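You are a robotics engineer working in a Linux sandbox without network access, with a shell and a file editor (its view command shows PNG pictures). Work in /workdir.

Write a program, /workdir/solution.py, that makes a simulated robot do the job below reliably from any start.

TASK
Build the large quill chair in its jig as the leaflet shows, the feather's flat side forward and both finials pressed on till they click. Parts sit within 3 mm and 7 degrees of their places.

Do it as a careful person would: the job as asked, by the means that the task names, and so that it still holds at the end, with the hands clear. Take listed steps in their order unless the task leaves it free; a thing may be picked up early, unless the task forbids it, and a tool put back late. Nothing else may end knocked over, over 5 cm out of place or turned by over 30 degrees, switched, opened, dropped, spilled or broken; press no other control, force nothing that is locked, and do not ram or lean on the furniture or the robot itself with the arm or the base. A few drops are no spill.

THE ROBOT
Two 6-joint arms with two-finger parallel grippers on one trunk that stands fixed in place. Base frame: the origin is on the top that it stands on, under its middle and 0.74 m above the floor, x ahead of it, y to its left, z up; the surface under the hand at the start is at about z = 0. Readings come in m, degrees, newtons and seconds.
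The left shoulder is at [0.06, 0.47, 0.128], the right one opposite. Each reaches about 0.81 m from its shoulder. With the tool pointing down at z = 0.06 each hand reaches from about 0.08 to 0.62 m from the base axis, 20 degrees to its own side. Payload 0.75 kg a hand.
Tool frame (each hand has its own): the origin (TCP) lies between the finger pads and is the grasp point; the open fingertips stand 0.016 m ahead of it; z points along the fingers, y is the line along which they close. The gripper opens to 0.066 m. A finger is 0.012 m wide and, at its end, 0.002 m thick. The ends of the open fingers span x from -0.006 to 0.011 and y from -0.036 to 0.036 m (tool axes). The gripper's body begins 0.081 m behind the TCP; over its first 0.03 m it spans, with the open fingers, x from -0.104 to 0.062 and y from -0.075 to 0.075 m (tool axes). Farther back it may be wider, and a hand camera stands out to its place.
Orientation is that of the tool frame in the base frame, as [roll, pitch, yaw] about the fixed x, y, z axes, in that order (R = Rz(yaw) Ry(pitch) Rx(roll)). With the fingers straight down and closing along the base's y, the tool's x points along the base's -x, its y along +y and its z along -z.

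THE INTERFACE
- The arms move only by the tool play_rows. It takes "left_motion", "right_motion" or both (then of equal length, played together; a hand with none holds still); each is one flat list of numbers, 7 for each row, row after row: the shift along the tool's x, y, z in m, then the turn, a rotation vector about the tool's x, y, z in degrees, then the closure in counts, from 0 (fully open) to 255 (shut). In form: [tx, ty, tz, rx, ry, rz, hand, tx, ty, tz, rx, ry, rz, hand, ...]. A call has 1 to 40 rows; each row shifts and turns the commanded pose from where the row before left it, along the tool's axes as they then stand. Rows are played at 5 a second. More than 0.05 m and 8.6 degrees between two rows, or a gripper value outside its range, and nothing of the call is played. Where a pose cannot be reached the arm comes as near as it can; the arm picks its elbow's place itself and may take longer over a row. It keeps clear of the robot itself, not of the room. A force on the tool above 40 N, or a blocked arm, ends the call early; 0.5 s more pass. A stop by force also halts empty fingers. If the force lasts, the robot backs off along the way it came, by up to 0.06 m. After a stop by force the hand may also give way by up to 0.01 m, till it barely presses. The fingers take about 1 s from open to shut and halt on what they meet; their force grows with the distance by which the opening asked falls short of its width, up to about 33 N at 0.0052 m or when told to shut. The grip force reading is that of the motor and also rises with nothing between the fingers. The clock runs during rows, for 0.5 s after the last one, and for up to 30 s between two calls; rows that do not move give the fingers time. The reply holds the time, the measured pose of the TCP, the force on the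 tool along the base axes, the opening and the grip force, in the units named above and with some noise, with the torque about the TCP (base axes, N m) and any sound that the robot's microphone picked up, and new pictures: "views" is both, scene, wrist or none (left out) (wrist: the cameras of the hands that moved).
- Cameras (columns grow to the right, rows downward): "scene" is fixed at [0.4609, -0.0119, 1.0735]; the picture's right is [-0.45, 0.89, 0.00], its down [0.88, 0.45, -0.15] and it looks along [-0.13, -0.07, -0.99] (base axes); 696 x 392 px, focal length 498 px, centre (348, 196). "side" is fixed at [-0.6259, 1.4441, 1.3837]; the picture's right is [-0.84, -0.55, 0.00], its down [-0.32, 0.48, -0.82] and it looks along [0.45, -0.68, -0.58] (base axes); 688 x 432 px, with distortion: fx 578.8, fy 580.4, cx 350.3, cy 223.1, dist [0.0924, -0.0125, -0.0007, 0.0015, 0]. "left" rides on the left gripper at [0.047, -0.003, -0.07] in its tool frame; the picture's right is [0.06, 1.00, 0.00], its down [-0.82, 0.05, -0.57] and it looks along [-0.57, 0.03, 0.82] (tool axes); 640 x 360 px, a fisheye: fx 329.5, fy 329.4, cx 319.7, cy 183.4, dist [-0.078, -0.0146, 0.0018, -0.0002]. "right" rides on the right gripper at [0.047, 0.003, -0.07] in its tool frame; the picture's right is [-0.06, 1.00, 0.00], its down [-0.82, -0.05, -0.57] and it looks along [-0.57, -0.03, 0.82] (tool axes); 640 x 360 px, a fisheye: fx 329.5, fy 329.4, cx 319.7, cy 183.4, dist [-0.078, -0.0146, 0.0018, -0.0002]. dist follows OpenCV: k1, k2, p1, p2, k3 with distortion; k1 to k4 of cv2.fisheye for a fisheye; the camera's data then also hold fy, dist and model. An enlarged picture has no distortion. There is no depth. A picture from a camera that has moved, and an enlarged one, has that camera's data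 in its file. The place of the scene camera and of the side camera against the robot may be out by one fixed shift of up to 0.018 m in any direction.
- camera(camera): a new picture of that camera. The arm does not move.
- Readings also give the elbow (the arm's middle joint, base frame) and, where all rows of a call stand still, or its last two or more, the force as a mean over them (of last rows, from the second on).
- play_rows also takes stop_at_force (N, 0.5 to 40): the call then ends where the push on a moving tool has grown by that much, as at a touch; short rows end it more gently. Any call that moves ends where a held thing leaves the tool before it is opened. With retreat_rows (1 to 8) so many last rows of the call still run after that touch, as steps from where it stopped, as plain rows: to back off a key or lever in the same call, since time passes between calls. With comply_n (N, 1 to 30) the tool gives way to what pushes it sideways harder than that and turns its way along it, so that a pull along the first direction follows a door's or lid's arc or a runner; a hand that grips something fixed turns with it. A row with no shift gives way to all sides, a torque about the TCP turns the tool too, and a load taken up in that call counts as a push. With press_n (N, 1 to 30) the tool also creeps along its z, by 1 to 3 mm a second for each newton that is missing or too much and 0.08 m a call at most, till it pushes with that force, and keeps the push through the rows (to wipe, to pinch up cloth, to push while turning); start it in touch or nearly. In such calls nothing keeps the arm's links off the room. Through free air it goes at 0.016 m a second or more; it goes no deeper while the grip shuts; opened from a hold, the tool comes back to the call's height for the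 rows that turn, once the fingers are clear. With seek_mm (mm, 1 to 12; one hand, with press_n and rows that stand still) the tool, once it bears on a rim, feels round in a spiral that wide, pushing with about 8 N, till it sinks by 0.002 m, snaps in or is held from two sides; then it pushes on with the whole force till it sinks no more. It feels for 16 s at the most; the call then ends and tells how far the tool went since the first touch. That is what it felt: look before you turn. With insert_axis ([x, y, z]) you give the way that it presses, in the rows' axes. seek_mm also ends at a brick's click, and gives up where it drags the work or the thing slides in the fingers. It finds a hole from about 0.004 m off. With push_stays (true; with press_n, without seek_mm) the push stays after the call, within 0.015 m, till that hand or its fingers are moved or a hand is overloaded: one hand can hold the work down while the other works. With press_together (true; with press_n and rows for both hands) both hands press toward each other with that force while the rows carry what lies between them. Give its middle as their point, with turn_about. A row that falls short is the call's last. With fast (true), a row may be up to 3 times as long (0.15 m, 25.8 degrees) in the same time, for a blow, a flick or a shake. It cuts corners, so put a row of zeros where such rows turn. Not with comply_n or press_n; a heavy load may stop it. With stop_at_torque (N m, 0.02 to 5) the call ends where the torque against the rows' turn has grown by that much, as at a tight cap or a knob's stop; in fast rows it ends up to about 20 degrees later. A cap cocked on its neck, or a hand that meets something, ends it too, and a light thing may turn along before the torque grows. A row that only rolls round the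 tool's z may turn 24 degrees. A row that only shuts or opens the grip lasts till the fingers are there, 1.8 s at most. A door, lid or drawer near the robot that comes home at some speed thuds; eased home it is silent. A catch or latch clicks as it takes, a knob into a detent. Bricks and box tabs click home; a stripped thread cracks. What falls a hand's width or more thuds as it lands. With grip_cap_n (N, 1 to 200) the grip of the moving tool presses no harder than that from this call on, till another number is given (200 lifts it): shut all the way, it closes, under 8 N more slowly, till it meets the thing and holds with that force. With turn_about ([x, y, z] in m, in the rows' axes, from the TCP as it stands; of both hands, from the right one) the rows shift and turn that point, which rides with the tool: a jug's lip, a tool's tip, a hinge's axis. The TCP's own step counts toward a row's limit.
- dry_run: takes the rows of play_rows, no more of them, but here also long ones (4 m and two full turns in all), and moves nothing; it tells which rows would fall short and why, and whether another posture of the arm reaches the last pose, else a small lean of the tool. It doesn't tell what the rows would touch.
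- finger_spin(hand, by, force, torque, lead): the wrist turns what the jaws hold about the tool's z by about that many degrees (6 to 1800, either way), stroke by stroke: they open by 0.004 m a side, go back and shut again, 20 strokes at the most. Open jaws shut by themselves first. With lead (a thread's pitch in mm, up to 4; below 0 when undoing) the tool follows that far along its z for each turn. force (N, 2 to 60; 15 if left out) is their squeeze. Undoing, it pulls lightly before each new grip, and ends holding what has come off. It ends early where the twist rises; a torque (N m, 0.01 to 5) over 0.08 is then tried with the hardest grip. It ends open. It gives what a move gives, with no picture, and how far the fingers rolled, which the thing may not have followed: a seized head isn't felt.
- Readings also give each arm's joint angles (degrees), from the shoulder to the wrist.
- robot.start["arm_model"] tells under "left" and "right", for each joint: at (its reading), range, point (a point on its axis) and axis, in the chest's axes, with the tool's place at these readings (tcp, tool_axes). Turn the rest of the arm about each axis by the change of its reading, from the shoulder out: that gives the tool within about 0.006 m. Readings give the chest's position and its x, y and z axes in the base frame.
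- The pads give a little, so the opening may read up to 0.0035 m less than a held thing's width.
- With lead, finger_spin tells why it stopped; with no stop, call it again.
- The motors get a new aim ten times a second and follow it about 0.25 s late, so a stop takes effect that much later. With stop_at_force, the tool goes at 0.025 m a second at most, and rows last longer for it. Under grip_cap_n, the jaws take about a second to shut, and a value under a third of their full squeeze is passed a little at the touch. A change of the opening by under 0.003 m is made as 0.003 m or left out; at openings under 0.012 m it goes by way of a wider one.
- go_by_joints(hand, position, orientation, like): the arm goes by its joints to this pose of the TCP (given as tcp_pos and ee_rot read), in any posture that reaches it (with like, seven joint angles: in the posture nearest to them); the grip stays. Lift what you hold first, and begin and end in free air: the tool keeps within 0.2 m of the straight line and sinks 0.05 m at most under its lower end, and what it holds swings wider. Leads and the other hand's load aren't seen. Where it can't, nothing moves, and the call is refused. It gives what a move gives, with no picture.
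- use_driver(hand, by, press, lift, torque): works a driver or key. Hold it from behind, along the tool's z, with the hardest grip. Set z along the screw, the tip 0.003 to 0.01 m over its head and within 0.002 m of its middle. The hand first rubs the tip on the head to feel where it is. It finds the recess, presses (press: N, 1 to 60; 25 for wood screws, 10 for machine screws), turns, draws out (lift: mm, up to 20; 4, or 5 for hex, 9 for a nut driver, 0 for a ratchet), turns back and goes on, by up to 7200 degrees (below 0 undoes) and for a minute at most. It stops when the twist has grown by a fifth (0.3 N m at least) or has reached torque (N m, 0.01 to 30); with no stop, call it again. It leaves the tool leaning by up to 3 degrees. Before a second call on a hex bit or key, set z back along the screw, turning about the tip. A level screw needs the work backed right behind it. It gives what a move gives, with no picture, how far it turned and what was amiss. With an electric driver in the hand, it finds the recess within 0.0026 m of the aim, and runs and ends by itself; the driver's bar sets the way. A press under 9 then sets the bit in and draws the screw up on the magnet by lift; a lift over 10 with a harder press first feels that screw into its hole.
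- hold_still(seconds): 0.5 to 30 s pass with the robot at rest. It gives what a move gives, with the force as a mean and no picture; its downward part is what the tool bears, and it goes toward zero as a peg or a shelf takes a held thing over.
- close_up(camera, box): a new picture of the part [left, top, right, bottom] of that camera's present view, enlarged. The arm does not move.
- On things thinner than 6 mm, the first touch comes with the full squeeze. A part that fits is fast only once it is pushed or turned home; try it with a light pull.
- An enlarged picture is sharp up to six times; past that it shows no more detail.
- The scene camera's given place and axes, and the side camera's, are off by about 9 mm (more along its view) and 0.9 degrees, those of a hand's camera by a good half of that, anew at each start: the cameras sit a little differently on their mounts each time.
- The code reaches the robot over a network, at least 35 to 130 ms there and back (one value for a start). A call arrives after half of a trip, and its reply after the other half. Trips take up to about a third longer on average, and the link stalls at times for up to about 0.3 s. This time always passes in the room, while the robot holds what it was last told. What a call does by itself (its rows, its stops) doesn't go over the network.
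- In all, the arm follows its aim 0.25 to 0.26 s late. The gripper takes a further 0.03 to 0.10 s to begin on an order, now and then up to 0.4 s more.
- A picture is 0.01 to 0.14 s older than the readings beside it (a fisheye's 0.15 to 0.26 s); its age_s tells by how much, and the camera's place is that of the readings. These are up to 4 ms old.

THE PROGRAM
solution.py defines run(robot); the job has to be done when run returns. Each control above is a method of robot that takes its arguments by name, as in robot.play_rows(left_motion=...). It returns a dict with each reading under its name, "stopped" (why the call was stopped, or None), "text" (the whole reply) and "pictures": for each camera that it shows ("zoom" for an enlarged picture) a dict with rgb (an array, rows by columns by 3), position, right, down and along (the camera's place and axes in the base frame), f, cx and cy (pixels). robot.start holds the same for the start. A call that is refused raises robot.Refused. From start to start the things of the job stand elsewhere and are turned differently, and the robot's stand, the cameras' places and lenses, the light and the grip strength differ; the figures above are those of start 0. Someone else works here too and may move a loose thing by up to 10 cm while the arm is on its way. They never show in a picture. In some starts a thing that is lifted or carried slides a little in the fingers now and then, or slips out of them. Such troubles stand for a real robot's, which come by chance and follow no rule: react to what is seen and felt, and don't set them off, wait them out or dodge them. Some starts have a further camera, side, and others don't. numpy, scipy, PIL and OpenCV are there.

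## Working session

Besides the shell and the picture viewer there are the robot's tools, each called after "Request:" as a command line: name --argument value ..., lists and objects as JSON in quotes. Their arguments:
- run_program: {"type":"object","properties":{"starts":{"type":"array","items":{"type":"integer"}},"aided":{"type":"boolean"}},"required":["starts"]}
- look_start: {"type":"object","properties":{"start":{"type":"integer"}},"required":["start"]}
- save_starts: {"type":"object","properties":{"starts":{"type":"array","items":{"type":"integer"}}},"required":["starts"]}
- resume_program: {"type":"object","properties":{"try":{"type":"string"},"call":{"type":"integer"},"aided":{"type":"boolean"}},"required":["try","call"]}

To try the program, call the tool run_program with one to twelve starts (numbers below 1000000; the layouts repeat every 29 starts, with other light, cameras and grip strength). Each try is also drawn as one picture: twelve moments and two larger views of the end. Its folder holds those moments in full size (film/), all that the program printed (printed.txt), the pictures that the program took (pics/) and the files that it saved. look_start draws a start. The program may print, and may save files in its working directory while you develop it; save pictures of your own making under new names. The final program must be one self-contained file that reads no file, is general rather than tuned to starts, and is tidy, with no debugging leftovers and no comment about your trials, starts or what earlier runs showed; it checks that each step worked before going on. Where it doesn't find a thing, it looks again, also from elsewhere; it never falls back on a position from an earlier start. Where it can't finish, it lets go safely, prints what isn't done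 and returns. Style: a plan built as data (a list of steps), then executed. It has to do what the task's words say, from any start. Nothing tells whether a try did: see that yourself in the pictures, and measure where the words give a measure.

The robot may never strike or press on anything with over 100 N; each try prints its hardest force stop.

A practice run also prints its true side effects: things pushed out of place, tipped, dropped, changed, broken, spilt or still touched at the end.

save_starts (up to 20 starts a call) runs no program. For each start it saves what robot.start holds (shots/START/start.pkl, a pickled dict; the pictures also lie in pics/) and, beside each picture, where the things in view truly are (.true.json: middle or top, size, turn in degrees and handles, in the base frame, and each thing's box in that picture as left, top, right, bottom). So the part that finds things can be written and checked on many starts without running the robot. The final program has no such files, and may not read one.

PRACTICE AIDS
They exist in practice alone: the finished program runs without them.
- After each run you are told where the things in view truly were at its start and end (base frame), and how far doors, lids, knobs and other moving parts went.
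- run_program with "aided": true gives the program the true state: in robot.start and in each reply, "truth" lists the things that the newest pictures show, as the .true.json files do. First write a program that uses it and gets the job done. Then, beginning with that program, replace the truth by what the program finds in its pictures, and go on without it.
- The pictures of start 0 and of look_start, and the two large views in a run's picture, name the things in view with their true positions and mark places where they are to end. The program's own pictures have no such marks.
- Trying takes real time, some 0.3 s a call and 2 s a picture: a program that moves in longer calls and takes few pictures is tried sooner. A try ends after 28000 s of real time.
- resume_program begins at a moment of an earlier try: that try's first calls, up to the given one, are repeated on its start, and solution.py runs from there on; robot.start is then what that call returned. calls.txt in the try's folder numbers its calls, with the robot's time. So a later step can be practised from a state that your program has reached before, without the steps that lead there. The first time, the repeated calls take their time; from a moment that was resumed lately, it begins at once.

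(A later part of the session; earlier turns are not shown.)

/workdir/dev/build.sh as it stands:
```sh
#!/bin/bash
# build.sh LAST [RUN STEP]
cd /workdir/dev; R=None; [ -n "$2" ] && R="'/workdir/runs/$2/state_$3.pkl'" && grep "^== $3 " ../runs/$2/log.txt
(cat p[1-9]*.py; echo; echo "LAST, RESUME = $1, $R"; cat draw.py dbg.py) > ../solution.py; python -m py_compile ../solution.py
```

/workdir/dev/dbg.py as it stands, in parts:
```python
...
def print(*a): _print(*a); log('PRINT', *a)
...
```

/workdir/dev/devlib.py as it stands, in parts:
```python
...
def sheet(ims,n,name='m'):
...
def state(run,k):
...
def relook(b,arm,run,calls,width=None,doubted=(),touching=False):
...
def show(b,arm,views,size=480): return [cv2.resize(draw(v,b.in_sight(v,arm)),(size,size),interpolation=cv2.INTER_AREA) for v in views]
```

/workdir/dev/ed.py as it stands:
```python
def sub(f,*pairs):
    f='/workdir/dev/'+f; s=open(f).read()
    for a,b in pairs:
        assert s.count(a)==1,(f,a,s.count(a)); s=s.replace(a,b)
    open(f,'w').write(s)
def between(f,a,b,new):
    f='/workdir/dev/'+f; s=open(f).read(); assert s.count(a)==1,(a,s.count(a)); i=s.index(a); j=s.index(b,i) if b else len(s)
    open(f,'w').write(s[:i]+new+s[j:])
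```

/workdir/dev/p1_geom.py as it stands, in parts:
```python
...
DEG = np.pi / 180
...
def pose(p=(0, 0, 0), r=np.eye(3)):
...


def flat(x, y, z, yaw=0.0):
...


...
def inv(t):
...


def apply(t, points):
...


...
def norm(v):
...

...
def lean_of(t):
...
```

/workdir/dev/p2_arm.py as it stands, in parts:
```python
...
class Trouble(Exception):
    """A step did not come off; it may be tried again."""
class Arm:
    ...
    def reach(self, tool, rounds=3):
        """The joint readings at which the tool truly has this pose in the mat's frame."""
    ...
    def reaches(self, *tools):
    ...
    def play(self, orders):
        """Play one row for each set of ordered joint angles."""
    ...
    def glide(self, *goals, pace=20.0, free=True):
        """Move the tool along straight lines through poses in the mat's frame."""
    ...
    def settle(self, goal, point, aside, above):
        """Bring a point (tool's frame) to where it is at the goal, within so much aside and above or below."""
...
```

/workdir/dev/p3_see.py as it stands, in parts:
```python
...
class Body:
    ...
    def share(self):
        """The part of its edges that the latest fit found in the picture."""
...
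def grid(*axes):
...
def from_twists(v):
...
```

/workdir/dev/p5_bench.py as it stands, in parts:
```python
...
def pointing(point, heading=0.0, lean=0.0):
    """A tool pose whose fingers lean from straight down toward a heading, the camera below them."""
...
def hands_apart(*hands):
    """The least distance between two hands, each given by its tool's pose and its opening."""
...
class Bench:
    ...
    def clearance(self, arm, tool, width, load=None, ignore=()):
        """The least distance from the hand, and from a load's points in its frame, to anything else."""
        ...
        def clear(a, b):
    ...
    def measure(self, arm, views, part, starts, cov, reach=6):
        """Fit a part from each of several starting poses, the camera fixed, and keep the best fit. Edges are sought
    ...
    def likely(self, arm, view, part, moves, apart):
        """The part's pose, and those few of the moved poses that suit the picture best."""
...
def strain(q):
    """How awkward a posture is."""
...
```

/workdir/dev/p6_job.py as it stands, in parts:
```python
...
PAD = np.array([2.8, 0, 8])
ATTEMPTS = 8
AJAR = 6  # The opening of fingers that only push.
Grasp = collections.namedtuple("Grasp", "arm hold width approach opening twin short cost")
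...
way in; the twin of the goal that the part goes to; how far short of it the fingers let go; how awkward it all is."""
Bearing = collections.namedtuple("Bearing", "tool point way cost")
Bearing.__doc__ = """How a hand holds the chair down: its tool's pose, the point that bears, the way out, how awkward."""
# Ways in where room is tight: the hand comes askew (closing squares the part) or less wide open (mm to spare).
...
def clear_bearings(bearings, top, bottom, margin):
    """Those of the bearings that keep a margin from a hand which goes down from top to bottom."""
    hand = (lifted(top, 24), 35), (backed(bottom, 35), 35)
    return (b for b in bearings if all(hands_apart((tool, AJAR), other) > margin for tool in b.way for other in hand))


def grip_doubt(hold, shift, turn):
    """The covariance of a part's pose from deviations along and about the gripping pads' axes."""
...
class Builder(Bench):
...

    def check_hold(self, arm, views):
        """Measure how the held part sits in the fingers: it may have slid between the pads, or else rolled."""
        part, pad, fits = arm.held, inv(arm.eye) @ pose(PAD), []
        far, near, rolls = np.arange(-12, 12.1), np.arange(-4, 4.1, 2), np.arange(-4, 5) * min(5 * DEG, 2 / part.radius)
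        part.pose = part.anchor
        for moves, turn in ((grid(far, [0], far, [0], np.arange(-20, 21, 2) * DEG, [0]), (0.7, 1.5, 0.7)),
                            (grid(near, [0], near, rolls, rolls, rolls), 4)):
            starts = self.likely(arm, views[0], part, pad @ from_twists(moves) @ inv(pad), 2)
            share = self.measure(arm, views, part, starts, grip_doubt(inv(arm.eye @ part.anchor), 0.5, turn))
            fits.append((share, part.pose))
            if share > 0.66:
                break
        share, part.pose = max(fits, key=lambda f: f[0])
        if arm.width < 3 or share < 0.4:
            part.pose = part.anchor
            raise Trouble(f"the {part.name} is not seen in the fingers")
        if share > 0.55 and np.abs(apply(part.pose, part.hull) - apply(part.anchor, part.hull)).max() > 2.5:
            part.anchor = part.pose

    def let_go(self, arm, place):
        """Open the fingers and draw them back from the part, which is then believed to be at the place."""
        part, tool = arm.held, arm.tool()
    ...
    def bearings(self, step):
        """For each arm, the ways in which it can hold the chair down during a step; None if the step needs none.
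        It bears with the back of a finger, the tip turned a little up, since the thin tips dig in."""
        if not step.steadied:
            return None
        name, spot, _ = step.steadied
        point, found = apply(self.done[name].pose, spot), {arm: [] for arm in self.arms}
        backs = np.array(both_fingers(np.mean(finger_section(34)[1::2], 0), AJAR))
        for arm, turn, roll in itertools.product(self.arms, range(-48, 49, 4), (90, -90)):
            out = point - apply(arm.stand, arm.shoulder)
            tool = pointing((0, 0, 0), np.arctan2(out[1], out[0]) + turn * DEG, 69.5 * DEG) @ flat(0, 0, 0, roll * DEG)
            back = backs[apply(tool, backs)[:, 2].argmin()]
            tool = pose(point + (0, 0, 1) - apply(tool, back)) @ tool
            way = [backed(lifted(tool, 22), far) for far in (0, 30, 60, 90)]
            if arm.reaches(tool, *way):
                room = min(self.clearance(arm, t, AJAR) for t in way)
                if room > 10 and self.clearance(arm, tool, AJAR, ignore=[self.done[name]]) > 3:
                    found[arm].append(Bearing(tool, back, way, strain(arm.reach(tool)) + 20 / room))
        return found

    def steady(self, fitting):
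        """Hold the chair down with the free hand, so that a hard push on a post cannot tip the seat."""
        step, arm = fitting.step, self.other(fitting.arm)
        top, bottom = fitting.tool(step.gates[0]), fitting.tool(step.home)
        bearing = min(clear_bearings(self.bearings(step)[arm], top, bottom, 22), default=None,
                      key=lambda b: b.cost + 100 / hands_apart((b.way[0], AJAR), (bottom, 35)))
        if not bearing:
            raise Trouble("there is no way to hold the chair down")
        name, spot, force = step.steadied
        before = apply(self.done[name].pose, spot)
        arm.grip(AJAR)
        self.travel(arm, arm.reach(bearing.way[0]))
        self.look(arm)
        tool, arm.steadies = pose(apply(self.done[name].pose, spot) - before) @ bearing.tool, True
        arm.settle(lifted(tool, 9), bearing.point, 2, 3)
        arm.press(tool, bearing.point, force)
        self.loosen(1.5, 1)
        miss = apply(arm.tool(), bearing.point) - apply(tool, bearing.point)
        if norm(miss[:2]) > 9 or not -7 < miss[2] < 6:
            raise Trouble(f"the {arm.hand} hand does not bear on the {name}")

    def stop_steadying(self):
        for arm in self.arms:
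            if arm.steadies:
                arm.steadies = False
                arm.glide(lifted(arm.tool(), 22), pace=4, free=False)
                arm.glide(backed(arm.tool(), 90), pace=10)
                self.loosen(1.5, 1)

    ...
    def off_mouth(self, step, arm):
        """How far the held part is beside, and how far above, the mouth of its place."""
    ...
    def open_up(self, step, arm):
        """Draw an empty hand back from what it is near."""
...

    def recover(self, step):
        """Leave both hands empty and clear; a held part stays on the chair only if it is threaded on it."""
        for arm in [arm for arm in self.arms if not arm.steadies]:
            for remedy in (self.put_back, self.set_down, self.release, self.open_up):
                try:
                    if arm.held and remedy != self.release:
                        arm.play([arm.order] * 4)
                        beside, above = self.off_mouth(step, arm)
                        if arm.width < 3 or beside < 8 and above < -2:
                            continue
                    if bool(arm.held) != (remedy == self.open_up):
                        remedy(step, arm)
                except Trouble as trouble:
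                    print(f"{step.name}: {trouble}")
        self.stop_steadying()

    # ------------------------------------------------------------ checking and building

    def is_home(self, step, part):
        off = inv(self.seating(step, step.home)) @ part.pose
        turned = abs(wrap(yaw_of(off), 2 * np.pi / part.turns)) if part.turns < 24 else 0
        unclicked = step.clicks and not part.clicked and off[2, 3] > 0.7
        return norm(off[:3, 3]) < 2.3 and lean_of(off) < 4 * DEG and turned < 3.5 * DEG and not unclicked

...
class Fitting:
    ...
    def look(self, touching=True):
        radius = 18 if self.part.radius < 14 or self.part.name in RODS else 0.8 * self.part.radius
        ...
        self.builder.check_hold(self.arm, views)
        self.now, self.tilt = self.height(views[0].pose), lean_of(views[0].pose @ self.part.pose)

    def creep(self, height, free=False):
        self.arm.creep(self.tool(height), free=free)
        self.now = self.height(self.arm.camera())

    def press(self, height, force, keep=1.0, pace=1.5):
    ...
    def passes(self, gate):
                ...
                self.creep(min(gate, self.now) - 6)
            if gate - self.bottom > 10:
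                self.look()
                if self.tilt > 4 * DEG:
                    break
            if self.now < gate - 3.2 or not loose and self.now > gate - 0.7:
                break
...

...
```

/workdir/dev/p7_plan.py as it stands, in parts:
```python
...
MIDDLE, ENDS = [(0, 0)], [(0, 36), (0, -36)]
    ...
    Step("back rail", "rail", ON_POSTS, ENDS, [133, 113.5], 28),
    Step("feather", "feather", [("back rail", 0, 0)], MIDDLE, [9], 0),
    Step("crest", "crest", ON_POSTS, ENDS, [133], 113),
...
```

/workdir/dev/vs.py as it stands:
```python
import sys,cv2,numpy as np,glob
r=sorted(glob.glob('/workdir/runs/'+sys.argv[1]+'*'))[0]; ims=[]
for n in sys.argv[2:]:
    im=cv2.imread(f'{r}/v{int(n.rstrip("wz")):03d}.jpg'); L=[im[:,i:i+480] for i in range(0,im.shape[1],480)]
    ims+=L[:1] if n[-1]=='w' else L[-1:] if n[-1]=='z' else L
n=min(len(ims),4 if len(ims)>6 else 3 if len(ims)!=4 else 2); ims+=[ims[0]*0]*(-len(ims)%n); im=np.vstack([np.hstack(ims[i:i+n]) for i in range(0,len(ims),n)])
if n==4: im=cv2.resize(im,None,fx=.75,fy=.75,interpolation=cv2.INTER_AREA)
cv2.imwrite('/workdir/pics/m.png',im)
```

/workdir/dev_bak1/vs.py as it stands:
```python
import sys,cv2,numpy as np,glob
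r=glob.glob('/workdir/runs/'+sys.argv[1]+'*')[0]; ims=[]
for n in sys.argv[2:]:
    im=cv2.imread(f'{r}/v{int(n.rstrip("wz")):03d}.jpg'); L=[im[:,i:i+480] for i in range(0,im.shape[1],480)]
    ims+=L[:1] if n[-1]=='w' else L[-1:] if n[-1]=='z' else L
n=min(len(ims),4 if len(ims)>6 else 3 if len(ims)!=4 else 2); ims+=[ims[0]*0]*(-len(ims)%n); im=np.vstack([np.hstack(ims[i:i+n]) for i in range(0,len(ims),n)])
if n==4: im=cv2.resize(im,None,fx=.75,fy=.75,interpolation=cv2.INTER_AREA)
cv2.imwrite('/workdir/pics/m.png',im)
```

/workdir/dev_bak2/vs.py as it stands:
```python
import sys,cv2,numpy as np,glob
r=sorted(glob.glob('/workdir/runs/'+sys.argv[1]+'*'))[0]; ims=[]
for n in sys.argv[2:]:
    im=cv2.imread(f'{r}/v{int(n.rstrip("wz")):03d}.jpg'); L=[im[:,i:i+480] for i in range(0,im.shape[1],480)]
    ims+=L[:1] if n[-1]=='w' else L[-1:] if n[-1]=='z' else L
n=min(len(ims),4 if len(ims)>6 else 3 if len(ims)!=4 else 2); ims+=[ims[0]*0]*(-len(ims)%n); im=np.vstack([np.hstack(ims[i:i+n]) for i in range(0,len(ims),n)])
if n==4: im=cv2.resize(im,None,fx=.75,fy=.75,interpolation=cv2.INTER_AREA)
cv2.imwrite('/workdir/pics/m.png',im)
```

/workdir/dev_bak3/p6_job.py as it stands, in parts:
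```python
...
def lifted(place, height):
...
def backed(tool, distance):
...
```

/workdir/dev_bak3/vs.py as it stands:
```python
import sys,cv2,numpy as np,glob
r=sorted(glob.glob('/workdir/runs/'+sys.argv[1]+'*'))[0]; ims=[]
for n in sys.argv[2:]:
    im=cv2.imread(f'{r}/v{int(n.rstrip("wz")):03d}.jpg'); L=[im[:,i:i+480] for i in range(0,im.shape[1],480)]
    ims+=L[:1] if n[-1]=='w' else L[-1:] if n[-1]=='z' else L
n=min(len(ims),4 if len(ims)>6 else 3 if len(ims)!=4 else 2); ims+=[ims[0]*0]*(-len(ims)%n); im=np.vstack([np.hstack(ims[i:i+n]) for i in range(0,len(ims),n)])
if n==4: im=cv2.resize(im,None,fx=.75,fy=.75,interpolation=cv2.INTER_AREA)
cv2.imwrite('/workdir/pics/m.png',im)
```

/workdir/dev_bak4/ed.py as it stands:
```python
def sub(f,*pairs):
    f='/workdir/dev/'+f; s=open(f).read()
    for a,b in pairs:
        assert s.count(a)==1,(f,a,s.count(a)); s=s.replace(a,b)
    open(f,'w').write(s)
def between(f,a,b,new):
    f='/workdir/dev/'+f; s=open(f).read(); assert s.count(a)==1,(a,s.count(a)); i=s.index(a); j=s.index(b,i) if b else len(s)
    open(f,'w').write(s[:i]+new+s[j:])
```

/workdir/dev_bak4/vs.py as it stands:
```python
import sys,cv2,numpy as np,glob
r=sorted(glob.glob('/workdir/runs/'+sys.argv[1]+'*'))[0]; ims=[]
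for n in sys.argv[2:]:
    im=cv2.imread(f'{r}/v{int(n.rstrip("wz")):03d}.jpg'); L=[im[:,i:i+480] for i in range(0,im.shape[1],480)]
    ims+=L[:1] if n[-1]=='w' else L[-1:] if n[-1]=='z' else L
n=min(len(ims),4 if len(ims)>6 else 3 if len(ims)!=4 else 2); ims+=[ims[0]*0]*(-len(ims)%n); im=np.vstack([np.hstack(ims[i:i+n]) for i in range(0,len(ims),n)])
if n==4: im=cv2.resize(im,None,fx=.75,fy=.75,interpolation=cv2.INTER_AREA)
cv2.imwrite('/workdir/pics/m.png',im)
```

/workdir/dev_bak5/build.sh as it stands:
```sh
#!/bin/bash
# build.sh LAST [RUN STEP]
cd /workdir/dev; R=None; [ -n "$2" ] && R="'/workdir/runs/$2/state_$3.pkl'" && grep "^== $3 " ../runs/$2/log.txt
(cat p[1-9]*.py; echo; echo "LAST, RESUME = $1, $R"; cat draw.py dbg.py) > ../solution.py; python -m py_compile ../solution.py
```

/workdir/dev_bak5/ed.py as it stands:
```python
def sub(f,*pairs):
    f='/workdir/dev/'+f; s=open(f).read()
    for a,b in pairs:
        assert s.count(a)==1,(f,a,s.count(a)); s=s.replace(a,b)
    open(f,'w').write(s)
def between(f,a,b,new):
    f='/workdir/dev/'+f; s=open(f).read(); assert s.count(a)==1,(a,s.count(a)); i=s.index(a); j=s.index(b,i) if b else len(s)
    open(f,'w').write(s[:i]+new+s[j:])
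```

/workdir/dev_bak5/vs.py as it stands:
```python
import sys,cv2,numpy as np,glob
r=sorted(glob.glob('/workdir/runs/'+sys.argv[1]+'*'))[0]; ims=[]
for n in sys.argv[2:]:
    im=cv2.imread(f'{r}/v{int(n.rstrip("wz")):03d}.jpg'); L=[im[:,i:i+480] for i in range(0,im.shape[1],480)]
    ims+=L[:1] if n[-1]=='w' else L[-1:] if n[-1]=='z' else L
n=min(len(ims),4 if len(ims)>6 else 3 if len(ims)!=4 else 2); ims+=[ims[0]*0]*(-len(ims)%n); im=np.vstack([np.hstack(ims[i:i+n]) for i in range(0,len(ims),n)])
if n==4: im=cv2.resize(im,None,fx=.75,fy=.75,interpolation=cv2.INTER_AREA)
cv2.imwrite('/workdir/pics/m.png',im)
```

```bash
cd /workdir/dev; cat > e.py <<'EOF'
from ed import *
between('p6_job.py','        It bears with the back of a finger','    def steady(self, fitting):','''        It bears with the fingers' edges, the tips turned a little up, since these are thin and dig in."""
        if not step.steadied:
            return None
        name, spot, _ = step.steadied
        point, found = apply(self.done[name].pose, spot), {arm: [] for arm in self.arms}
        for arm, turn in itertools.product(self.arms, range(-52, 53, 4)):
            out = point - apply(arm.stand, arm.shoulder)
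            tool = pointing(point, np.arctan2(out[1], out[0]) + turn * DEG, 74 * DEG) @ flat(0, 0, 0, np.pi) @ pose(-EDGE)
            way = [backed(lifted(tool, 18), back) for back in (0, 30, 60, 90)]
            if arm.reaches(tool, *way):
                room = min(self.clearance(arm, t, AJAR) for t in way)
                if room > 8 and self.clearance(arm, tool, AJAR, ignore=[self.done[name]]) > 3:
                    found[arm].append(Bearing(tool, way, strain(arm.reach(tool)) + 20 / room))
        return found

''')
sub('p6_job.py',('"tool point way cost"','"tool way cost"'),("its tool's pose, the point that bears, the way out, how awkward.","its tool's pose, the way out and how awkward it is."),
('AJAR = 6  # The opening of fingers that only push.','AJAR, EDGE = 6, np.array([-14.5, 0, -18])  # The opening of fingers that only push, and their point that does.'),
('''        arm.settle(lifted(tool, 9), bearing.point, 2, 3)
        arm.press(tool, bearing.point, force)''','''        arm.settle(lifted(tool, 9), EDGE, 2, 3)
        arm.press(tool, EDGE, force)'''),
('apply(arm.tool(), bearing.point) - apply(tool, bearing.point)','apply(arm.tool(), EDGE) - apply(tool, EDGE)'),
('arm.glide(lifted(arm.tool(), 22), pace=4, free=False)','arm.glide(lifted(arm.tool(), 18), pace=4, free=False)'),
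('''    hand = (lifted(top, 24), 35), (backed(bottom, 35), 35)
    return (b for b in bearings if all(hands_apart((tool, AJAR), other) > margin for tool in b.way for other in hand))
''','''    for bearing in bearings:
        pairs = [(bearing.tool, bottom), (bearing.tool, lifted(top, 24))] + [(t, backed(bottom, 35)) for t in bearing.way]
        if all(hands_apart((a, AJAR), (b, 35)) > margin for a, b in pairs):
            yield bearing
'''),
('hands_apart((b.way[0], AJAR), (bottom, 35))','hands_apart((b.tool, AJAR), (bottom, 35))'),
# finial swivel
('''        part.pose = part.anchor
        for moves, turn in ((grid(far, [0], far, [0], np.arange(-20, 21, 2) * DEG, [0]), (0.7, 1.5, 0.7)),
                            (grid(near, [0], near, rolls, rolls, rolls), 4)):
''','''        searches = [(grid(far, [0], far, [0], np.arange(-20, 21, 2) * DEG, [0]), (0.7, 1.5, 0.7)),
                    (grid(near, [0], near, rolls, rolls, rolls), 4),
                    (grid(near / 2, [0], near / 2, [0], np.arange(-90, 91, 3) * DEG, [0]), 6)]
        for moves, turn in searches:
            part.pose = part.anchor if moves is not searches[1][0] else part.pose
'''),
('''lean_of(views[0].pose @ self.part.pose)

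''','''lean_of(views[0].pose @ self.part.pose)
        if self.tilt > 22 * DEG:
            self.arm.glide(lifted(self.arm.tool(), 18), pace=4, free=False)
            raise Trouble(f"the {self.part.name} has turned in the fingers")

'''),
('            if gate - self.bottom > 10:\n','            if gate - self.bottom > 10 or self.step.clicks:\n'),
)
EOF
python e.py; cat > t13.py <<'EOF'
from devlib import *
b=state('047_start118953',13); R=b.arms[1]; part=[p for p in b.parts if p.name=='finial'][1]
hold=pointing((0,0,12.6),60*DEG,50*DEG)@pose(-PAD)
ims=[]
for calls in ((512,513),(516,517)):
    part.anchor=part.pose=inv(hold@R.eye); part.rides=True; R.held=part
    views=relook(b,R,'047_start118953',calls,13.2,touching=True)
    try: b.check_hold(R,views)
    except Trouble as e: print(e)
    W=views[0].pose@part.pose; print(part.share(),part.seen,lean_of(W)/DEG,W[:3,3]); ims+=show(b,R,views,400)
sheet(ims,4)
EOF
python t13.py; python t11.py
```

```text
reg True
0.832058795954505 123 1.57716393843104 [  8.44 -31.94 235.16]
reg True
0.4053257019078514 82 20.049328357355062 [  7.69 -32.45 222.4 ]
044_start29009 12 [15, 14] 0.6s [ -21.27 -367.82   16.63]
   right cost 4.5 None head 75 lean 50 1.2s
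044_start29009 13 [14, 14] 0.6s [  22.87 -376.27   17.23]
   right cost 4.0 None head 59 lean 50 1.2s
044_start87015 12 [14, 15] 0.6s [  -4.42 -417.37    5.88]
   right cost 8.2 None head 75 lean 60 1.2s
044_start58013 12 [12, 14] 0.6s [ 159.37 -265.65    7.3 ]
there is no way to take the finial
044_start58013 13 [12, 14] 0.6s [ -10.84 -254.57   16.5 ]
   right cost 4.4 None head 60 lean 50 1.0s
044_start116026 12 [15, 14] 0.6s [  -6.63 -303.09   16.81]
   right cost 11.3 [-112.57 -180.     16.5 ] head -0 lean 90 3.4s
041_start500013 13 [13, 13] 0.6s [ 207.69 -245.97    6.79]
   right cost 4.9 None head 61 lean 50 1.1s
```

View /workdir/pics/m.png

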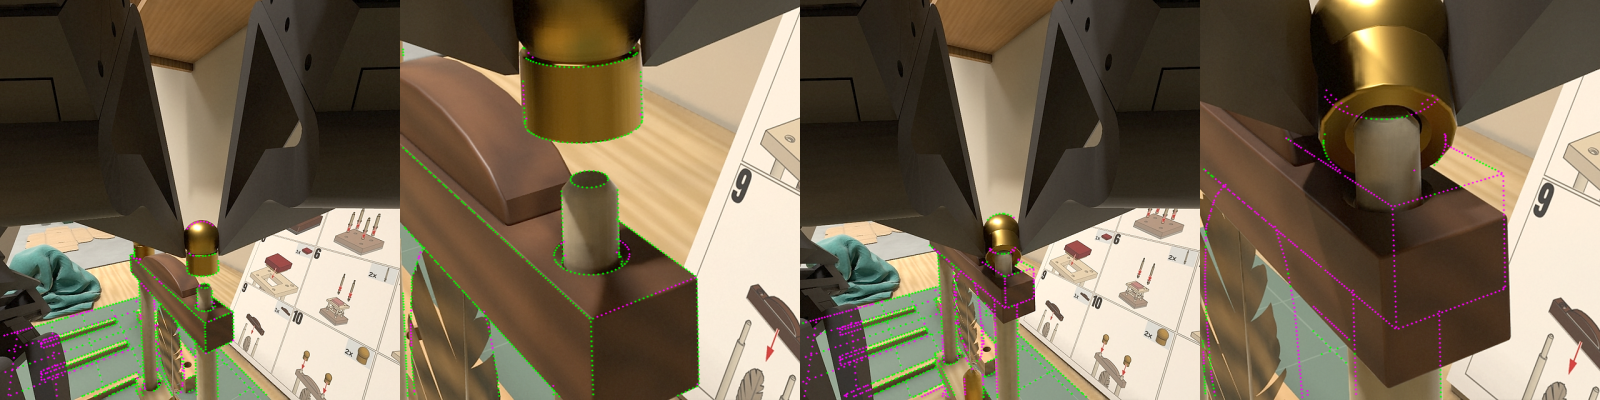

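```bash
cd /workdir/dev; cat > e.py <<'EOF'
from ed import *
between('p6_job.py','    def check_hold(self, arm, views):','        share, part.pose = max(fits','''    def check_hold(self, arm, views):
        """Measure how the held part sits in the fingers: it may have slid between the pads, rolled or swung round."""
        part, pad, fits = arm.held, inv(arm.eye) @ pose(PAD), []
        far, near, rolls = np.arange(-12, 12.1), np.arange(-4, 4.1, 2), np.arange(-4, 5) * min(5 * DEG, 2 / part.radius)

        def moves(*ranges):
            return pad @ from_twists(grid(*ranges)) @ inv(pad)

        def searches():
            part.pose, swings = part.anchor, np.arange(-20, 21, 2) * DEG
            yield self.likely(arm, views[0], part, moves(far, [0], far, [0], swings, [0]), 2), (0.7, 1.5, 0.7)
            yield self.likely(arm, views[0], part, moves(near, [0], near, rolls, rolls, rolls), 2), 4
            if max(share for share, _ in fits) < 0.5:
                yield moves([0], [0], [0], [0], 4 * swings, [0]) @ part.anchor, (1, 5, 1)

        for starts, turn in searches():
            share = self.measure(arm, views, part, starts, grip_doubt(inv(arm.eye @ part.anchor), 0.5, turn))
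            fits.append((share, part.pose))
            if share > 0.66:
                break
''')
sub('p6_job.py',('''            self.arm.glide(lifted(self.arm.tool(), 18), pace=4, free=False)
            raise Trouble(f"the {self.part.name} has turned''','''            raise Trouble(f"the {self.part.name} has turned'''),
('''            self.look()
            if self.arm.snapped if self.step.clicks else self.now < self.bottom + 2.2:
                return True
''','''            if not self.arm.snapped:
                self.look()
            if self.arm.snapped if self.step.clicks else self.now < self.bottom + 2.2:
                return True
'''))
between('p6_job.py','    def recover(self, step):','        self.stop_steadying()\n\n    # ------------------------------------------------------------ checking','''    def draw_off(self, step, arm):
        """Lift the held part clear of its place; False if it is gone, threaded on or clicked home."""
        arm.play([arm.order] * 4)
        beside, above = self.off_mouth(step, arm)
        if arm.width < 3 or beside < 8 and above < -2 and (arm.snapped or not step.clicks):
            return False
        if beside < 20 and above < 10:
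            arm.glide(lifted(arm.tool(), 16 - above), pace=4, free=False)
        return True

    def recover(self, step):
        """Leave both hands empty and clear."""
        for arm in [arm for arm in self.arms if not arm.steadies]:
            for remedy in (self.put_back, self.set_down, self.release, self.open_up):
                try:
                    if not arm.held:
                        self.open_up(arm)
                        break
                    if remedy == self.release or remedy != self.open_up and self.draw_off(step, arm):
                        remedy(step, arm)
                except Trouble as trouble:
                    print(f"{step.name}: {trouble}")
''')
EOF
python e.py; grep -n "def open_up" -B8 -A8 p6_job.py
```

```text
412-                return self.let_go(arm, place)
413-        raise Trouble(f"there is no place to set the {part.name} down")
414-
415-    def release(self, step, arm):
416-        """Open the fingers where they are."""
417-        arm.held.mounted = self.off_mouth(step, arm)[0] < 30
418-        self.let_go(arm, arm.camera() @ arm.held.pose)
419-
420:    def open_up(self, step, arm):
421-        """Draw an empty hand back from what it is near."""
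422-        if self.clearance(arm, arm.tool(), arm.width) < 12 or arm.closure == 255:
423-            arm.grip(min(66, arm.width + 12 * (arm.closure == 255)))
424-            self.back_off(arm)
425-
426-    def draw_off(self, step, arm):
427-        """Lift the held part clear of its place; False if it is gone, threaded on or clicked home."""
428-        arm.play([arm.order] * 4)
```

```bash
cd /workdir/dev; cat > e.py <<'EOF'
from ed import *
between('p6_job.py','                    if not arm.held:\n                        self.open_up(arm)','                except Trouble as trouble:\n                    print(f"{step.name}: {trouble}")\n        self.stop_st','''                    due = bool(arm.held) != (remedy == self.open_up)
                    if due and (remedy in (self.release, self.open_up) or self.draw_off(step, arm)):
                        remedy(step, arm)
''')
sub('p6_job.py',('''    def is_home(self, step, part):
''','''    def is_home(self, step, part):
        """Whether the part is believed to be in its place; one that is only just fitted has to be closer to it."""
        shift, lean, turn = (2.8, 6, 5.5) if step.name in self.done else (2.3, 4, 3.5)
'''),('return norm(off[:3, 3]) < 2.3 and lean_of(off) < 4 * DEG and turned < 3.5 * DEG and not unclicked','return norm(off[:3, 3]) < shift and lean_of(off) < lean * DEG and turned < turn * DEG and not unclicked'))
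sub('p7_plan.py',('[("back rail", 0, 0)], MIDDLE, [9], 0),','[("back rail", 0, 0)], MIDDLE, [9], 0, (2, 4, 8)),'))
EOF
python e.py; ./build.sh 99 047_start150865 12
```

```text
== 12 first finial call 431 t 862 cpu 142
```

Request:
resume_program --try "047_start150865" --call 431

```text
start 150865: the program ran to its end; ended at 1076 s after 92 calls; force stops 0; side effects: none; picture: runs/048_start150865/film.png
truly, at the start (base frame, m): swan quill leg middle [0.455, 0.32, 0.054], turned -90.0 degrees; swan quill leg middle [0.455, 0.272, 0.054], turned -90.0 degrees; swan quill leg middle [0.455, 0.224, 0.054], turned -90.0 degrees; swan quill leg middle [0.455, 0.176, 0.054], turned -90.0 degrees; quill stretcher frame middle [0.35, 0.185, 0.023], turned -90.0 degrees; maple seat frame middle [0.265, 0.347, 0.02], turned 165.0 degrees; long quill post middle [0.465, -0.136, 0.08], turned -90.0 degrees; long quill post middle [0.465, -0.248, 0.08], turned -90.0 degrees; maple back rail middle [0.38, -0.15, 0.023], turned -90.0 degrees; feather splat middle [0.465, -0.189, 0.055], turned -90.0 degrees; arched crest rail middle [0.486, -0.014, 0.02], turned -56.0 degrees; drop-in seat pad middle [0.453, -0.322, 0.019], turned -96.0 degrees; brass finial middle [0.3, -0.351, 0.017], turned 89.0 degrees; brass finial middle [0.549, -0.249, 0.007], turned 0.0 degrees; weighted chair jig middle [0.325, 0.02, 0.023], turned -90.0 degrees; chair job board middle [0.36, 0.02, 0.014], turned -90.0 degrees
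truly, at the end (base frame, m): swan quill leg middle [0.352, -0.012, 0.061], turned -116.0 degrees; swan quill leg middle [0.298, -0.012, 0.061], turned -115.0 degrees; swan quill leg middle [0.352, 0.052, 0.061], turned -116.0 degrees; swan quill leg middle [0.298, 0.052, 0.061], turned -109.0 degrees; quill stretcher frame middle [0.325, 0.02, 0.057], turned -90.0 degrees; maple seat frame middle [0.33, 0.021, 0.101], turned -90.0 degrees; long quill post middle [0.366, 0.056, 0.163], turned -25.0 degrees; long quill post middle [0.366, -0.016, 0.163], turned -63.0 degrees; maple back rail middle [0.366, 0.02, 0.129], turned -90.0 degrees; feather splat middle [0.366, 0.023, 0.166], turned -84.0 degrees; arched crest rail middle [0.366, 0.02, 0.22], turned -90.0 degrees; drop-in seat pad middle [0.324, 0.021, 0.109], turned 0.0 degrees; brass finial middle [0.367, 0.056, 0.232], turned -116.0 degrees; brass finial middle [0.366, -0.015, 0.232], turned 76.0 degrees; teal t-shirt middle [0.304, 0.545, 0.034], its own corners (two of the hem, then the upper outer ends) [[0.373, 0.545, 0.002], [0.316, 0.545, 0.001], [0.275, 0.639, 0.001], [0.363, 0.463, 0.005]], the middle of its top edge [0.213, 0.55, 0.002], 21% lying open; yellow duster middle [0.384, -0.495, 0.016], its own corners [[0.398, -0.523, 0.001], [0.309, -0.489, 0.001], [0.391, -0.546, 0.021], [0.52, -0.53, 0.001]], 28% lying open
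The chair is built.
```

```bash
cd /workdir/dev; cut -c1-190 ../runs/048_start150865/log.txt | grep -vE "meas (grab|inspect)|^    grip"; python vs.py 048 83 84 85 86
```

```text
== 12 first finial call 431 t 0 cpu 1
  look#435 r ok  536/568 d [ 0.3  0.2 -0.1] 
 choose right [-3.4  0.  15.5] head -22 lean -35 q [ 10.  19. 113.  17.  80.  22.] -> head 75 lean 50 q [ 53.  19.  75.  27.  42. -36.] short 0.00 cost 4.15 opening 28 1s
  look#439 r ok  213/220 d [0.5 0.2 0.1] 
    creep  [20.8 -7.7 13. ] -> [ 1.4  0.2 -1.2] turn [ 0.  -0.3  0.2] Fz -1
    creep  [ 1.4  0.2 14.3] -> [0.2 0.  0.4] turn [ 0.1  0.2 -0.4] Fz -1
  look#445 r ok T 133/136 d [-0.1  0.3 -0.1] 
  look#449 l ok  548/678 d [ 1.2 -1.2  0.3] pad:0.4 
    creep  [2.2 2.8 6.1] -> [ 0.6  1.2 -0.7] turn [0.  0.4 0.2] Fz 2
    press (8,) [0.6 1.2 8.3] -> [-1.2  2.6 -0.1] turn [0.6 0.8 0.5] Fz 11
 steady left head -9 lean 73 apart 47 1s
    creep  [ 0.3 -0.4  9. ] -> [-0.1  0.4 -3.7] turn [-0.3  0.   0.1] Fz 2
  look#455 r ok  606/815 d [ 0.2  0.  -0.1] post:0.4 crest:0.5 
   meas check_hold finial 0.93/125 d [ 0.5 -0.  -0.1  0.  -2.4 -0. ] at [  7.3  36.9 241.1] ax [-0.7 -2.2] yaw 75.4 v83 
    creep  [1.3 1.4 6.4] -> [-1.1 -2.3  2.5] turn [0.  0.1 0.1] Fz -5
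    creep  [-1.1 -2.3  2.5] -> [ 0.1 -0.4  1.1] turn [ 0.1 -0.  -0.3] Fz -4
    press (5,) [ 0.1 -0.4  7.6] -> [-1.2 -1.5 -4.3] turn [-0.8 -0.1  0.4] Fz -1
  look#460 r ok T 728/926 d [ 0.9 -0.1 -0.7] crest:0.5 
   meas check_hold finial 0.88/124 d [ 0.4 -0.  -0.1 -0.2 -2.  -0. ] at [  5.4  33.8 223.4] ax [-0.1  1.1] yaw 76.3 v84 
   !! None snap
    press (11,) [-1.1 -1.6  2.1] -> [ 0.4 -0.4  0.7] turn [-0.1 -0.4  0.1] Fz -0
    creep  [  5.8  25.1 -23.7] -> [ 0.8  1.1 -1.7] turn [-0.1  0.2  0.1] Fz 3
  look#468 r ok  519/579 d [-0.1 -0.4  0.8] 
   meas sits finial 0.93/208 d [-0.1 -0.5  0.8  1.9 -0.5  0. ] at [  6.7  36.4 222.5] ax [-0.5 -1.9] yaw -0.4 v85 
  sits True [-0.1 -0.5  0.8  1.9 -0.5  0. ] sd 1.5
== 13 second finial call 468 t 946 cpu 7
  look#473 r ok  180/180 d [0.2 0.1 0.2] 
 choose right [-3.4  0.  15.5] head -70 lean -34 q [10. 49. 60. 34. 80. 70.] -> head 60 lean 50 q [ 53.   5.  94.  12.  32. -15.] short 0.00 cost 4.73 opening 28 1s
  look#477 r ok  137/140 d [ 0.7  0.3 -0.2] 
    creep  [  7.7 -17.1  13.2] -> [ 1.6 -0.8  1.9] turn [ 0.  -0.6 -0.1] Fz 2
    creep  [ 1.6 -0.8 17.4] -> [-0.5 -0.3 -1.2] turn [0.  0.1 0. ] Fz 1
  look#483 r ok T 72/72 d [-0.1 -0.2  0.5] 
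  look#487 l ok  584/679 d [-0.2 -1.7  0.2] 
    creep  [0.8 1.7 7.3] -> [0.5 0.  2. ] turn [-0.5  0.2  0.1] Fz 2
    press (8,) [ 0.5  0.  11. ] -> [-0.7  2.2 -0.5] turn [0.8 0.7 0.4] Fz 12
 steady left head -13 lean 73 apart 59 1s
    creep  [-1.3 -0.9  5.4] -> [1.  0.  2.2] turn [ 0.  -0.4  0. ] Fz -0
  look#493 r ok  777/964 d [ 0.5 -0.2  0.1] feather:0.5 
   meas check_hold finial 0.96/113 d [ 0.2  0.2  0.   0.4 -0.3  0. ] at [  7.8 -35.  247.1] ax [-0.1 -0.5] yaw 59.8 v89 
    creep  [ 1.1 -1.7 12.3] -> [-1.5  0.4  0.5] turn [0.2 0.1 0.1] Fz 4
    creep  [-1.5  0.4  0.5] -> [-1.  -0.9 -1.2] turn [-0.1  0.4 -0.1] Fz -3
    press (5,) [-1.  -0.9  5.3] -> [-0.8 -0.5 -4.1] turn [-0.5  0.3 -0. ] Fz 3
  look#498 r ok T 919/1139 d [ 0.2 -0.2  0.2] feather:0.5 
   meas check_hold finial 0.88/131 d [ 0.4  0.1  0.   0.5 -0.8  0. ] at [  5.8 -33.7 224.3] ax [ 0.2 -0.2] yaw 60.3 v90 
    press (11,) [-0.6 -0.5  1.8] -> [-0.6 -0.8  1.6] turn [ 0.1 -0.1  0.1] Fz 2
  look#501 r ok T 917/1149 d [0.2 0.1 0.3] feather:0.5 
   meas check_hold finial 0.90/130 d [ 0.4  0.1  0.   0.6 -0.9  0. ] at [  5.7 -33.7 224.3] ax [ 0.1 -0.4] yaw 60.3 v91 
   !! None snap
    press (13,) [-0.5 -0.8  1.7] -> [-0.4 -1.   0.6] turn [0.  0.  0.1] Fz -2
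    creep  [ 13.8  22.5 -23. ] -> [-0.2  1.5 -0.2] turn [ 0.  -0.   0.2] Fz 2
  look#509 r ok  817/942 d [-0.4  0.1  0.2] 
   meas sits finial 0.85/219 d [-0.3 -0.2  0.8  1.2 -0.6  0. ] at [  6.8 -34.5 222.2] ax [-0.6 -1.2] yaw 0.2 v92 
  sits True [-0.3 -0.2  0.8  1.2 -0.6  0. ] sd 1.5
  look#515 l ok  3875/4332 d [ 1.2 -0.2 -0.1] 
  look#521 r ok  4247/4615 d [0.3 0.3 0. ] 
== 99 review [] call 521 t 1069 cpu 17
    rear right leg [-0.  -0.5  0.4  0.2 -0.1  0.1] 35/37 False
    front right leg [ 0.1 -0.9  0.6 -0.3 -0.1  0. ] 50/55 False
    rear left leg [ 0.1 -0.1  0.6 -0.3 -0.1  0.1] 0/0 False
    front left leg [-0.   0.7  1.4 -0.9 -0.2  0. ] 12/15 False
    stretcher [-0.1 -0.5 -0.5 -0.5 -0.1 -0.2] 278/325 False
    seat [-0.1  0.7 -1.   0.  -0.1 -0.1] 599/623 False
    pad [-0.5  0.   0.2 -0.6 -0.1 -0.2] 236/263 False
    left post [-0.3 -0.3  0.1 -0.3 -0.   0.4] 146/179 False
    right post [-0.1 -0.3  0.  -0.1 -0.1  0.8] 247/278 False
    back rail [-0.2 -0.3  0.1  0.1 -1.  -0.2] 432/457 False
    feather [-0.2  0.2 -0.3 -0.3  0.3  4.7] 131/155 False
    crest [ 0.2  0.1  0.1  0.1 -1.3 -0.2] 167/184 False
    first finial [-0.4 -0.1  0.7  0.7  0.1 -0. ] 62/69 True
    second finial [ 0.2  0.6  0.5  1.5 -0.9  0.6] 93/102 True
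PRINT The chair is built.
end call 523 t 1076.50 cpu 18.02
```

View /workdir/pics/m.png

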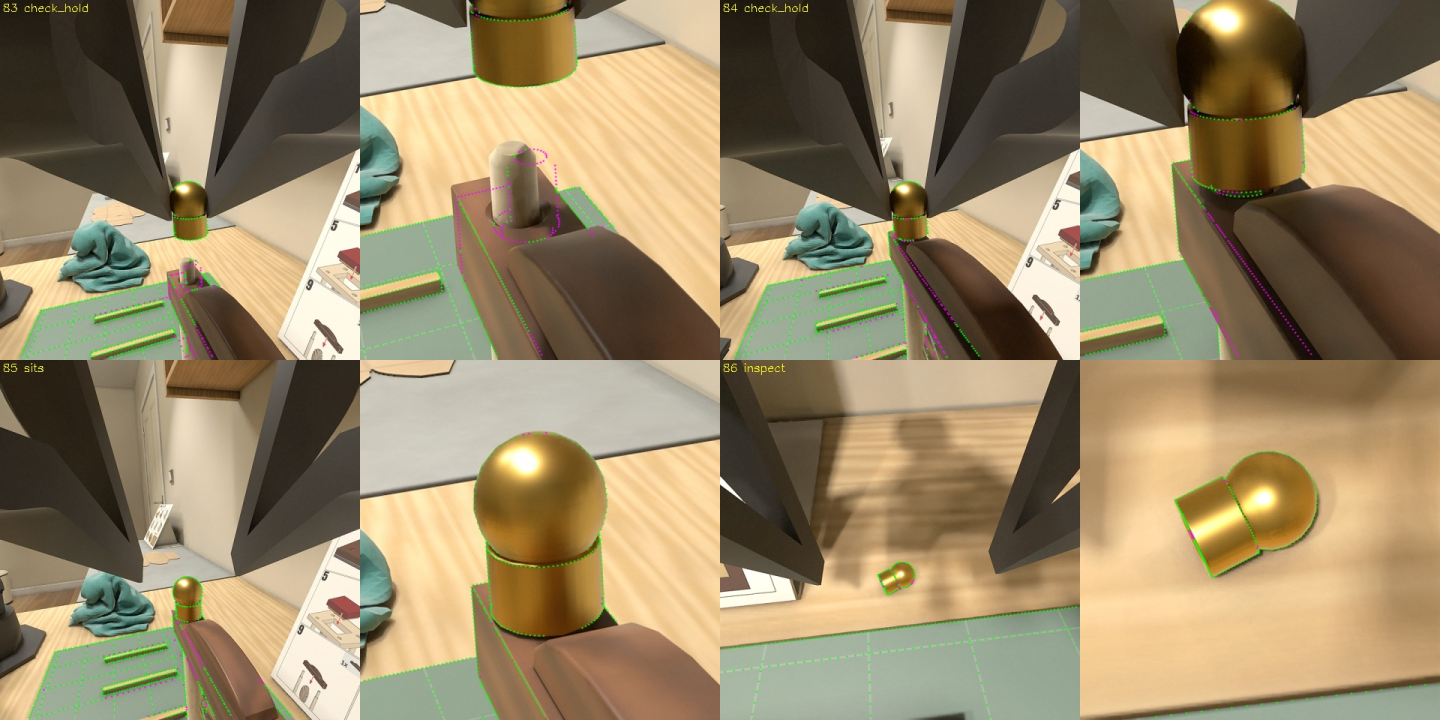

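```bash
cd /workdir/dev; awk '/^== 10/{f=1} /^== 12/{exit} f' ../runs/047_start150865/log.txt | cut -c1-170 | grep -vE "meas (inspect)"; grep -E "^(40[0-9]|41[0-9]|42[0-9]|43[01]) " ../runs/047_start150865/calls.txt | awk '{printf "%s:%s ",$1,substr($4,1,1)}'
```

```text
== 10 feather call 337 t 652 cpu 109
 choose right [ 0.  0. 20.] head 1 lean 55 q [ 47.  22. 118. -96.  36. 128.] -> head 0 lean 55 q [ 73.  32.  74. -58.  66.  94.] short 0.00 cost 10.38 opening 23 1s
    grip 23 width 23.50
  look#341 r ok  601/630 d [ 0.5 -0.   0.1] 
   meas grab feather 0.76/220 d [-0.1  0.3 -0.1  0.6  0.3 -0.2] at [ 104.9 -211.9   13.1] ax [ 0.3 -0.1] yaw 0.4 v62 
    creep  [-15.1  -1.3   8.4] -> [0.5 0.1 0.8] turn [ 0.2 -0.4 -0.3] Fz -0
    creep  [-12.6   0.    9.5] -> [ 0.2 -0.4  0.6] turn [ 0.1  0.1 -0.1] Fz 0
    grip 0 width 8.50
  look#347 r ok T 242/271 d [ 0.7 -0.1  0.2] 
   meas grab feather 0.67/114 d [0.2 0.2 0.3 0.5 0.1 0.1] at [ 105.1 -212.    13.3] ax [ 0.4 -0.7] yaw 0.1 v63 
    creep  [-3.4  1.   6.1] -> [-0.7 -0.6  0.8] turn [ 0.   0.1 -0.3] Fz -2
  look#352 r ok  710/882 d [ 0.3  0.4 -0.1] 
   meas check_hold feather 0.78/148 d [ 0.1 -0.1  0.  -0.2  0.2  0. ] at [  6.7   0.2 149.5] ax [0.3 0.2] yaw -0.1 v64 
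    creep  [-1.2 -0.3 10.5] -> [-0.9  1.5  0.7] turn [0.4 0.  0.2] Fz -0
    creep  [-0.9  1.5  0.7] -> [ 0.2 -0.2 -0. ] turn [ 0.2  0.1 -0.1] Fz 1
    press (5,) [ 0.2 -0.2  6.5] -> [-2.3 -0.4 -8. ] turn [ 0.2  1.6 -0.5] Fz 3
    press (4,) [-2.3 -0.4 -0.5] -> [-0.5  1.2 -0.4] turn [ 0.4  0.4 -0.2] Fz 3
  look#358 r ok T 972/1137 d [-0.5 -0.8  0.1] 
   meas check_hold feather 0.82/79 d [-0.3 -0.1  0.2 -0.2  0.7  0. ] at [  6.2   0.7 124.8] ax [0.2 0.1] yaw 0.4 v65 
    grip 30.50 width 30.40
    creep  [ 28.6  -0.  -20.2] -> [-1.   2.2 -4.5] turn [-0.4  0.2  0.1] Fz -2
    grip 66 width 66.00
  look#366 l ok  2132/2431 d [ 0.8 -0.  -0. ] 
   meas sits feather 0.70/175 d [ 0.1  0.1 -0.1  0.3  0.3 -0.5] at [  7.3   0.1 124.6] ax [ 0.3 -0.3] yaw -0.3 v66 
  sits True [ 0.1  0.1 -0.1  0.3  0.3 -0.5] sd 0.4
== 11 crest call 366 t 716 cpu 115
    grip 66 width 65.50
  look#371 r ok  672/732 d [ 0.1 -0.2  0. ] 
 RELAY
 choose left [ 0.  14.8 11.4] head -55 lean 9 q [-48.  70.  11.  -0.  90.   6.] -> head -90 lean 10 q [-50.   4. 127. -10.  42.  46.] short 0.00 cost 10.04 opening 23 11s
    grip 23 width 22.80
  look#376 l ok  276/299 d [ 0.6 -0.5  0.3] 
   meas grab crest 0.88/530 d [-0.2 -0.3  0.7 -0.5 -0.1 -0.3] at [126.3 -33.9  10.2] ax [-0.5 -0.5] yaw 34.3 v68 
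    creep  [-2.2  8.1 17.1] -> [ 0.3  0.6 -0.4] turn [0.1 0.2 0.1] Fz -2
    creep  [ 0.3  0.6 15.1] -> [ 0.4 -0.3  3.9] turn [-0.4 -0.2  0.1] Fz -0
    creep  [ 0.4 -0.3  3.9] -> [-0.1 -0.2  2.3] turn [-0.1 -0.1 -0.3] Fz 1
    creep  [-0.1 -0.2  2.3] -> [ 1.2 -0.4 -0.1] turn [-0.1 -0.3  0.1] Fz 4
    grip 0 width 12.10
  look#384 l ok T 104/129 d [ 0.1  0.5 -1. ] 
   meas grab crest 0.83/421 d [ 0.1  0.1  0.5 -0.1  0.4  0.9] at [129.  -31.9  10.8] ax [3.2 2.2] yaw 35.0 v69 
  look#387 l ok  338/449 d [ 1.1 -0.7  0. ] 
   meas check_hold crest 0.85/168 d [-0.1 -0.2 -0.2  0.1  0.2 -0.2] at [-101.   179.5   30.2] ax [ 0.1 -0.2] yaw -0.1 v70 
    creep  [ 0.4  0.4 11.4] -> [0.9 0.4 1.7] turn [-0.2 -0.3  0.3] Fz -1
    creep  [ 0.9  0.4 10.7] -> [-1.7 -0.2  0.4] turn [-0.1  0.1 -0.4] Fz 1
    grip 34.10 width 34.20
    creep  [  0.2 -10.2 -33.5] -> [-3.7  1.9 -3.7] turn [ 0.4  0.5 -0.4] Fz -5
    grip 66 width 66.00
  look#396 l ok  1366/1618 d [ 0.8 -0.1 -0.3] 
 choose left [ 0.   2.2 10.9] head 90 lean -30 q [-42.   1. 138. -51.  28. -89.] -> head -270 lean -30 q [ -49.   22.   65.  -20.   70. -137.] short 0.00 cost 6.50 openin
    grip 26 width 26.00
  look#400 l ok  465/531 d [-0.4 -0.8  0.3] 
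   meas grab crest 0.93/472 d [-0.2  0.   0.2  0.1  0.1 -0. ] at [-103.   179.     9.9] ax [-0.5  0.1] yaw -0.4 v72 
    creep  [-0.3 17.6 14.3] -> [-1.2 -0.2  0.7] turn [-0.1 -0.1 -0.2] Fz 1
    creep  [-1.2 -0.2 16.2] -> [1.9 0.  0.6] turn [ 0.1 -0.3  0.1] Fz -2
    creep  [1.9 0.  0.6] -> [ 1.5  0.5 -0.6] turn [ 0.1 -0.1  0.1] Fz -1
    grip 0 width 12.10
  look#407 l ok T 236/252 d [-0.6 -1.1 -0.3] 
   meas grab crest 0.92/478 d [ 0.  -0.1  0.2 -0.  -0.  -0.1] at [-102.9  178.9   10.2] ax [-0.4  0.1] yaw -0.3 v73 
    creep  [ 1.4  0.8 11.1] -> [ 0.6  0.9 -4. ] turn [0.5 0.3 0.1] Fz -0
  look#412 l ok  1017/1129 d [-0.7 -0.9 -0.2] 
   meas check_hold crest 0.91/455 d [ 0.  -0.1 -0.3 -0.3 -0.1  0.2] at [  6.8   0.1 240.3] ax [ 0.2 -0.1] yaw 0.3 v74 
    creep  [0.7 1.3 5.4] -> [-0.1 -1.2 -0.6] turn [-0.1  0.1 -0.2] Fz 4
    press (5,) [-0.1 -1.2  5.9] -> [ 2.9  2.6 -2. ] turn [ 0.7 -0.7  0.4] Fz -1
  look#416 l ok T 962/1219 d [ 0.9 -1.  -0.3] seat:0.4 pad:0.1 
   meas check_hold crest 0.90/483 d [ 0.  -0.8  0.  -5.9 -0.2  0.4] at [ 10.7   1.  226.3] ax [-0.6  4.9] yaw 0.7 v75 
    creep  [  2.9   1.8 -12.2] -> [-1.2  0.6  3.4] turn [-0.3 -0.1  0. ] Fz 2
  look#419 l ok  974/1083 d [-0.8 -1.1 -0. ] 
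   meas check_hold crest 0.88/457 d [ 0.  -0.  -0.1  0.  -0.1 -0. ] at [  5.   -0.3 242. ] ax [-0.1  0.2] yaw 0.1 v76 
    creep  [-1.3  0.4  7.4] -> [-0.7  0.4  1. ] turn [ 0.  -0.   0.1] Fz -2
    press (5,) [-0.7  0.4  7.5] -> [ 1.2  2.9 -4.9] turn [ 1.1 -0.2 -0. ] Fz 5
  look#423 l ok T 1027/1124 d [-0.8 -1.1 -0.2] 
   meas check_hold crest 0.85/492 d [-0.  -0.1 -0.2  0.5 -0.  -0. ] at [  7.3   2.  223. ] ax [-0.1 -1.6] yaw 0.1 v77 
    press (4,) [ 1.1  2.9 13.4] -> [1.2 0.1 0.1] turn [ 0.1 -0.2 -0. ] Fz 4
  look#426 l ok T 1058/1170 d [-0.6 -1.1 -0.1] 
   meas check_hold crest 0.86/436 d [ 0.  -0.  -0.2  0.1 -0.1 -0. ] at [  7.6  -0.7 209.8] ax [-0.2  0.4] yaw 0.0 v78 
    grip 34.10 width 34.20
    creep  [ -0.1 -14.3 -31.9] -> [ 0.4 -1.4 -3.4] turn [ 0.3  0.3 -0.1] Fz -6
  look#431 l ok  1433/1925 d [-0.3 -1.1  0.2] 
   meas sits crest 0.66/590 d [ 0.2 -0.5  0.2 -0.8 -0.5 -0. ] at [  7.1  -0.2 209.9] ax [-0.5  0.8] yaw 0.1 v79 
  sits True [ 0.2 -0.5  0.2 -0.8 -0.5 -0. ] sd 0.0
400:c 401:p 402:p 403:p 404:p 405:p 406:c 407:c 408:p 409:p 410:p 411:c 412:c 413:p 414:p 415:c 416:c 417:p 418:c 419:c 420:p 421:p 422:c 423:c 424:p 425:c 426:c 427:p 428:p 429:p 430:c 431:c 
```

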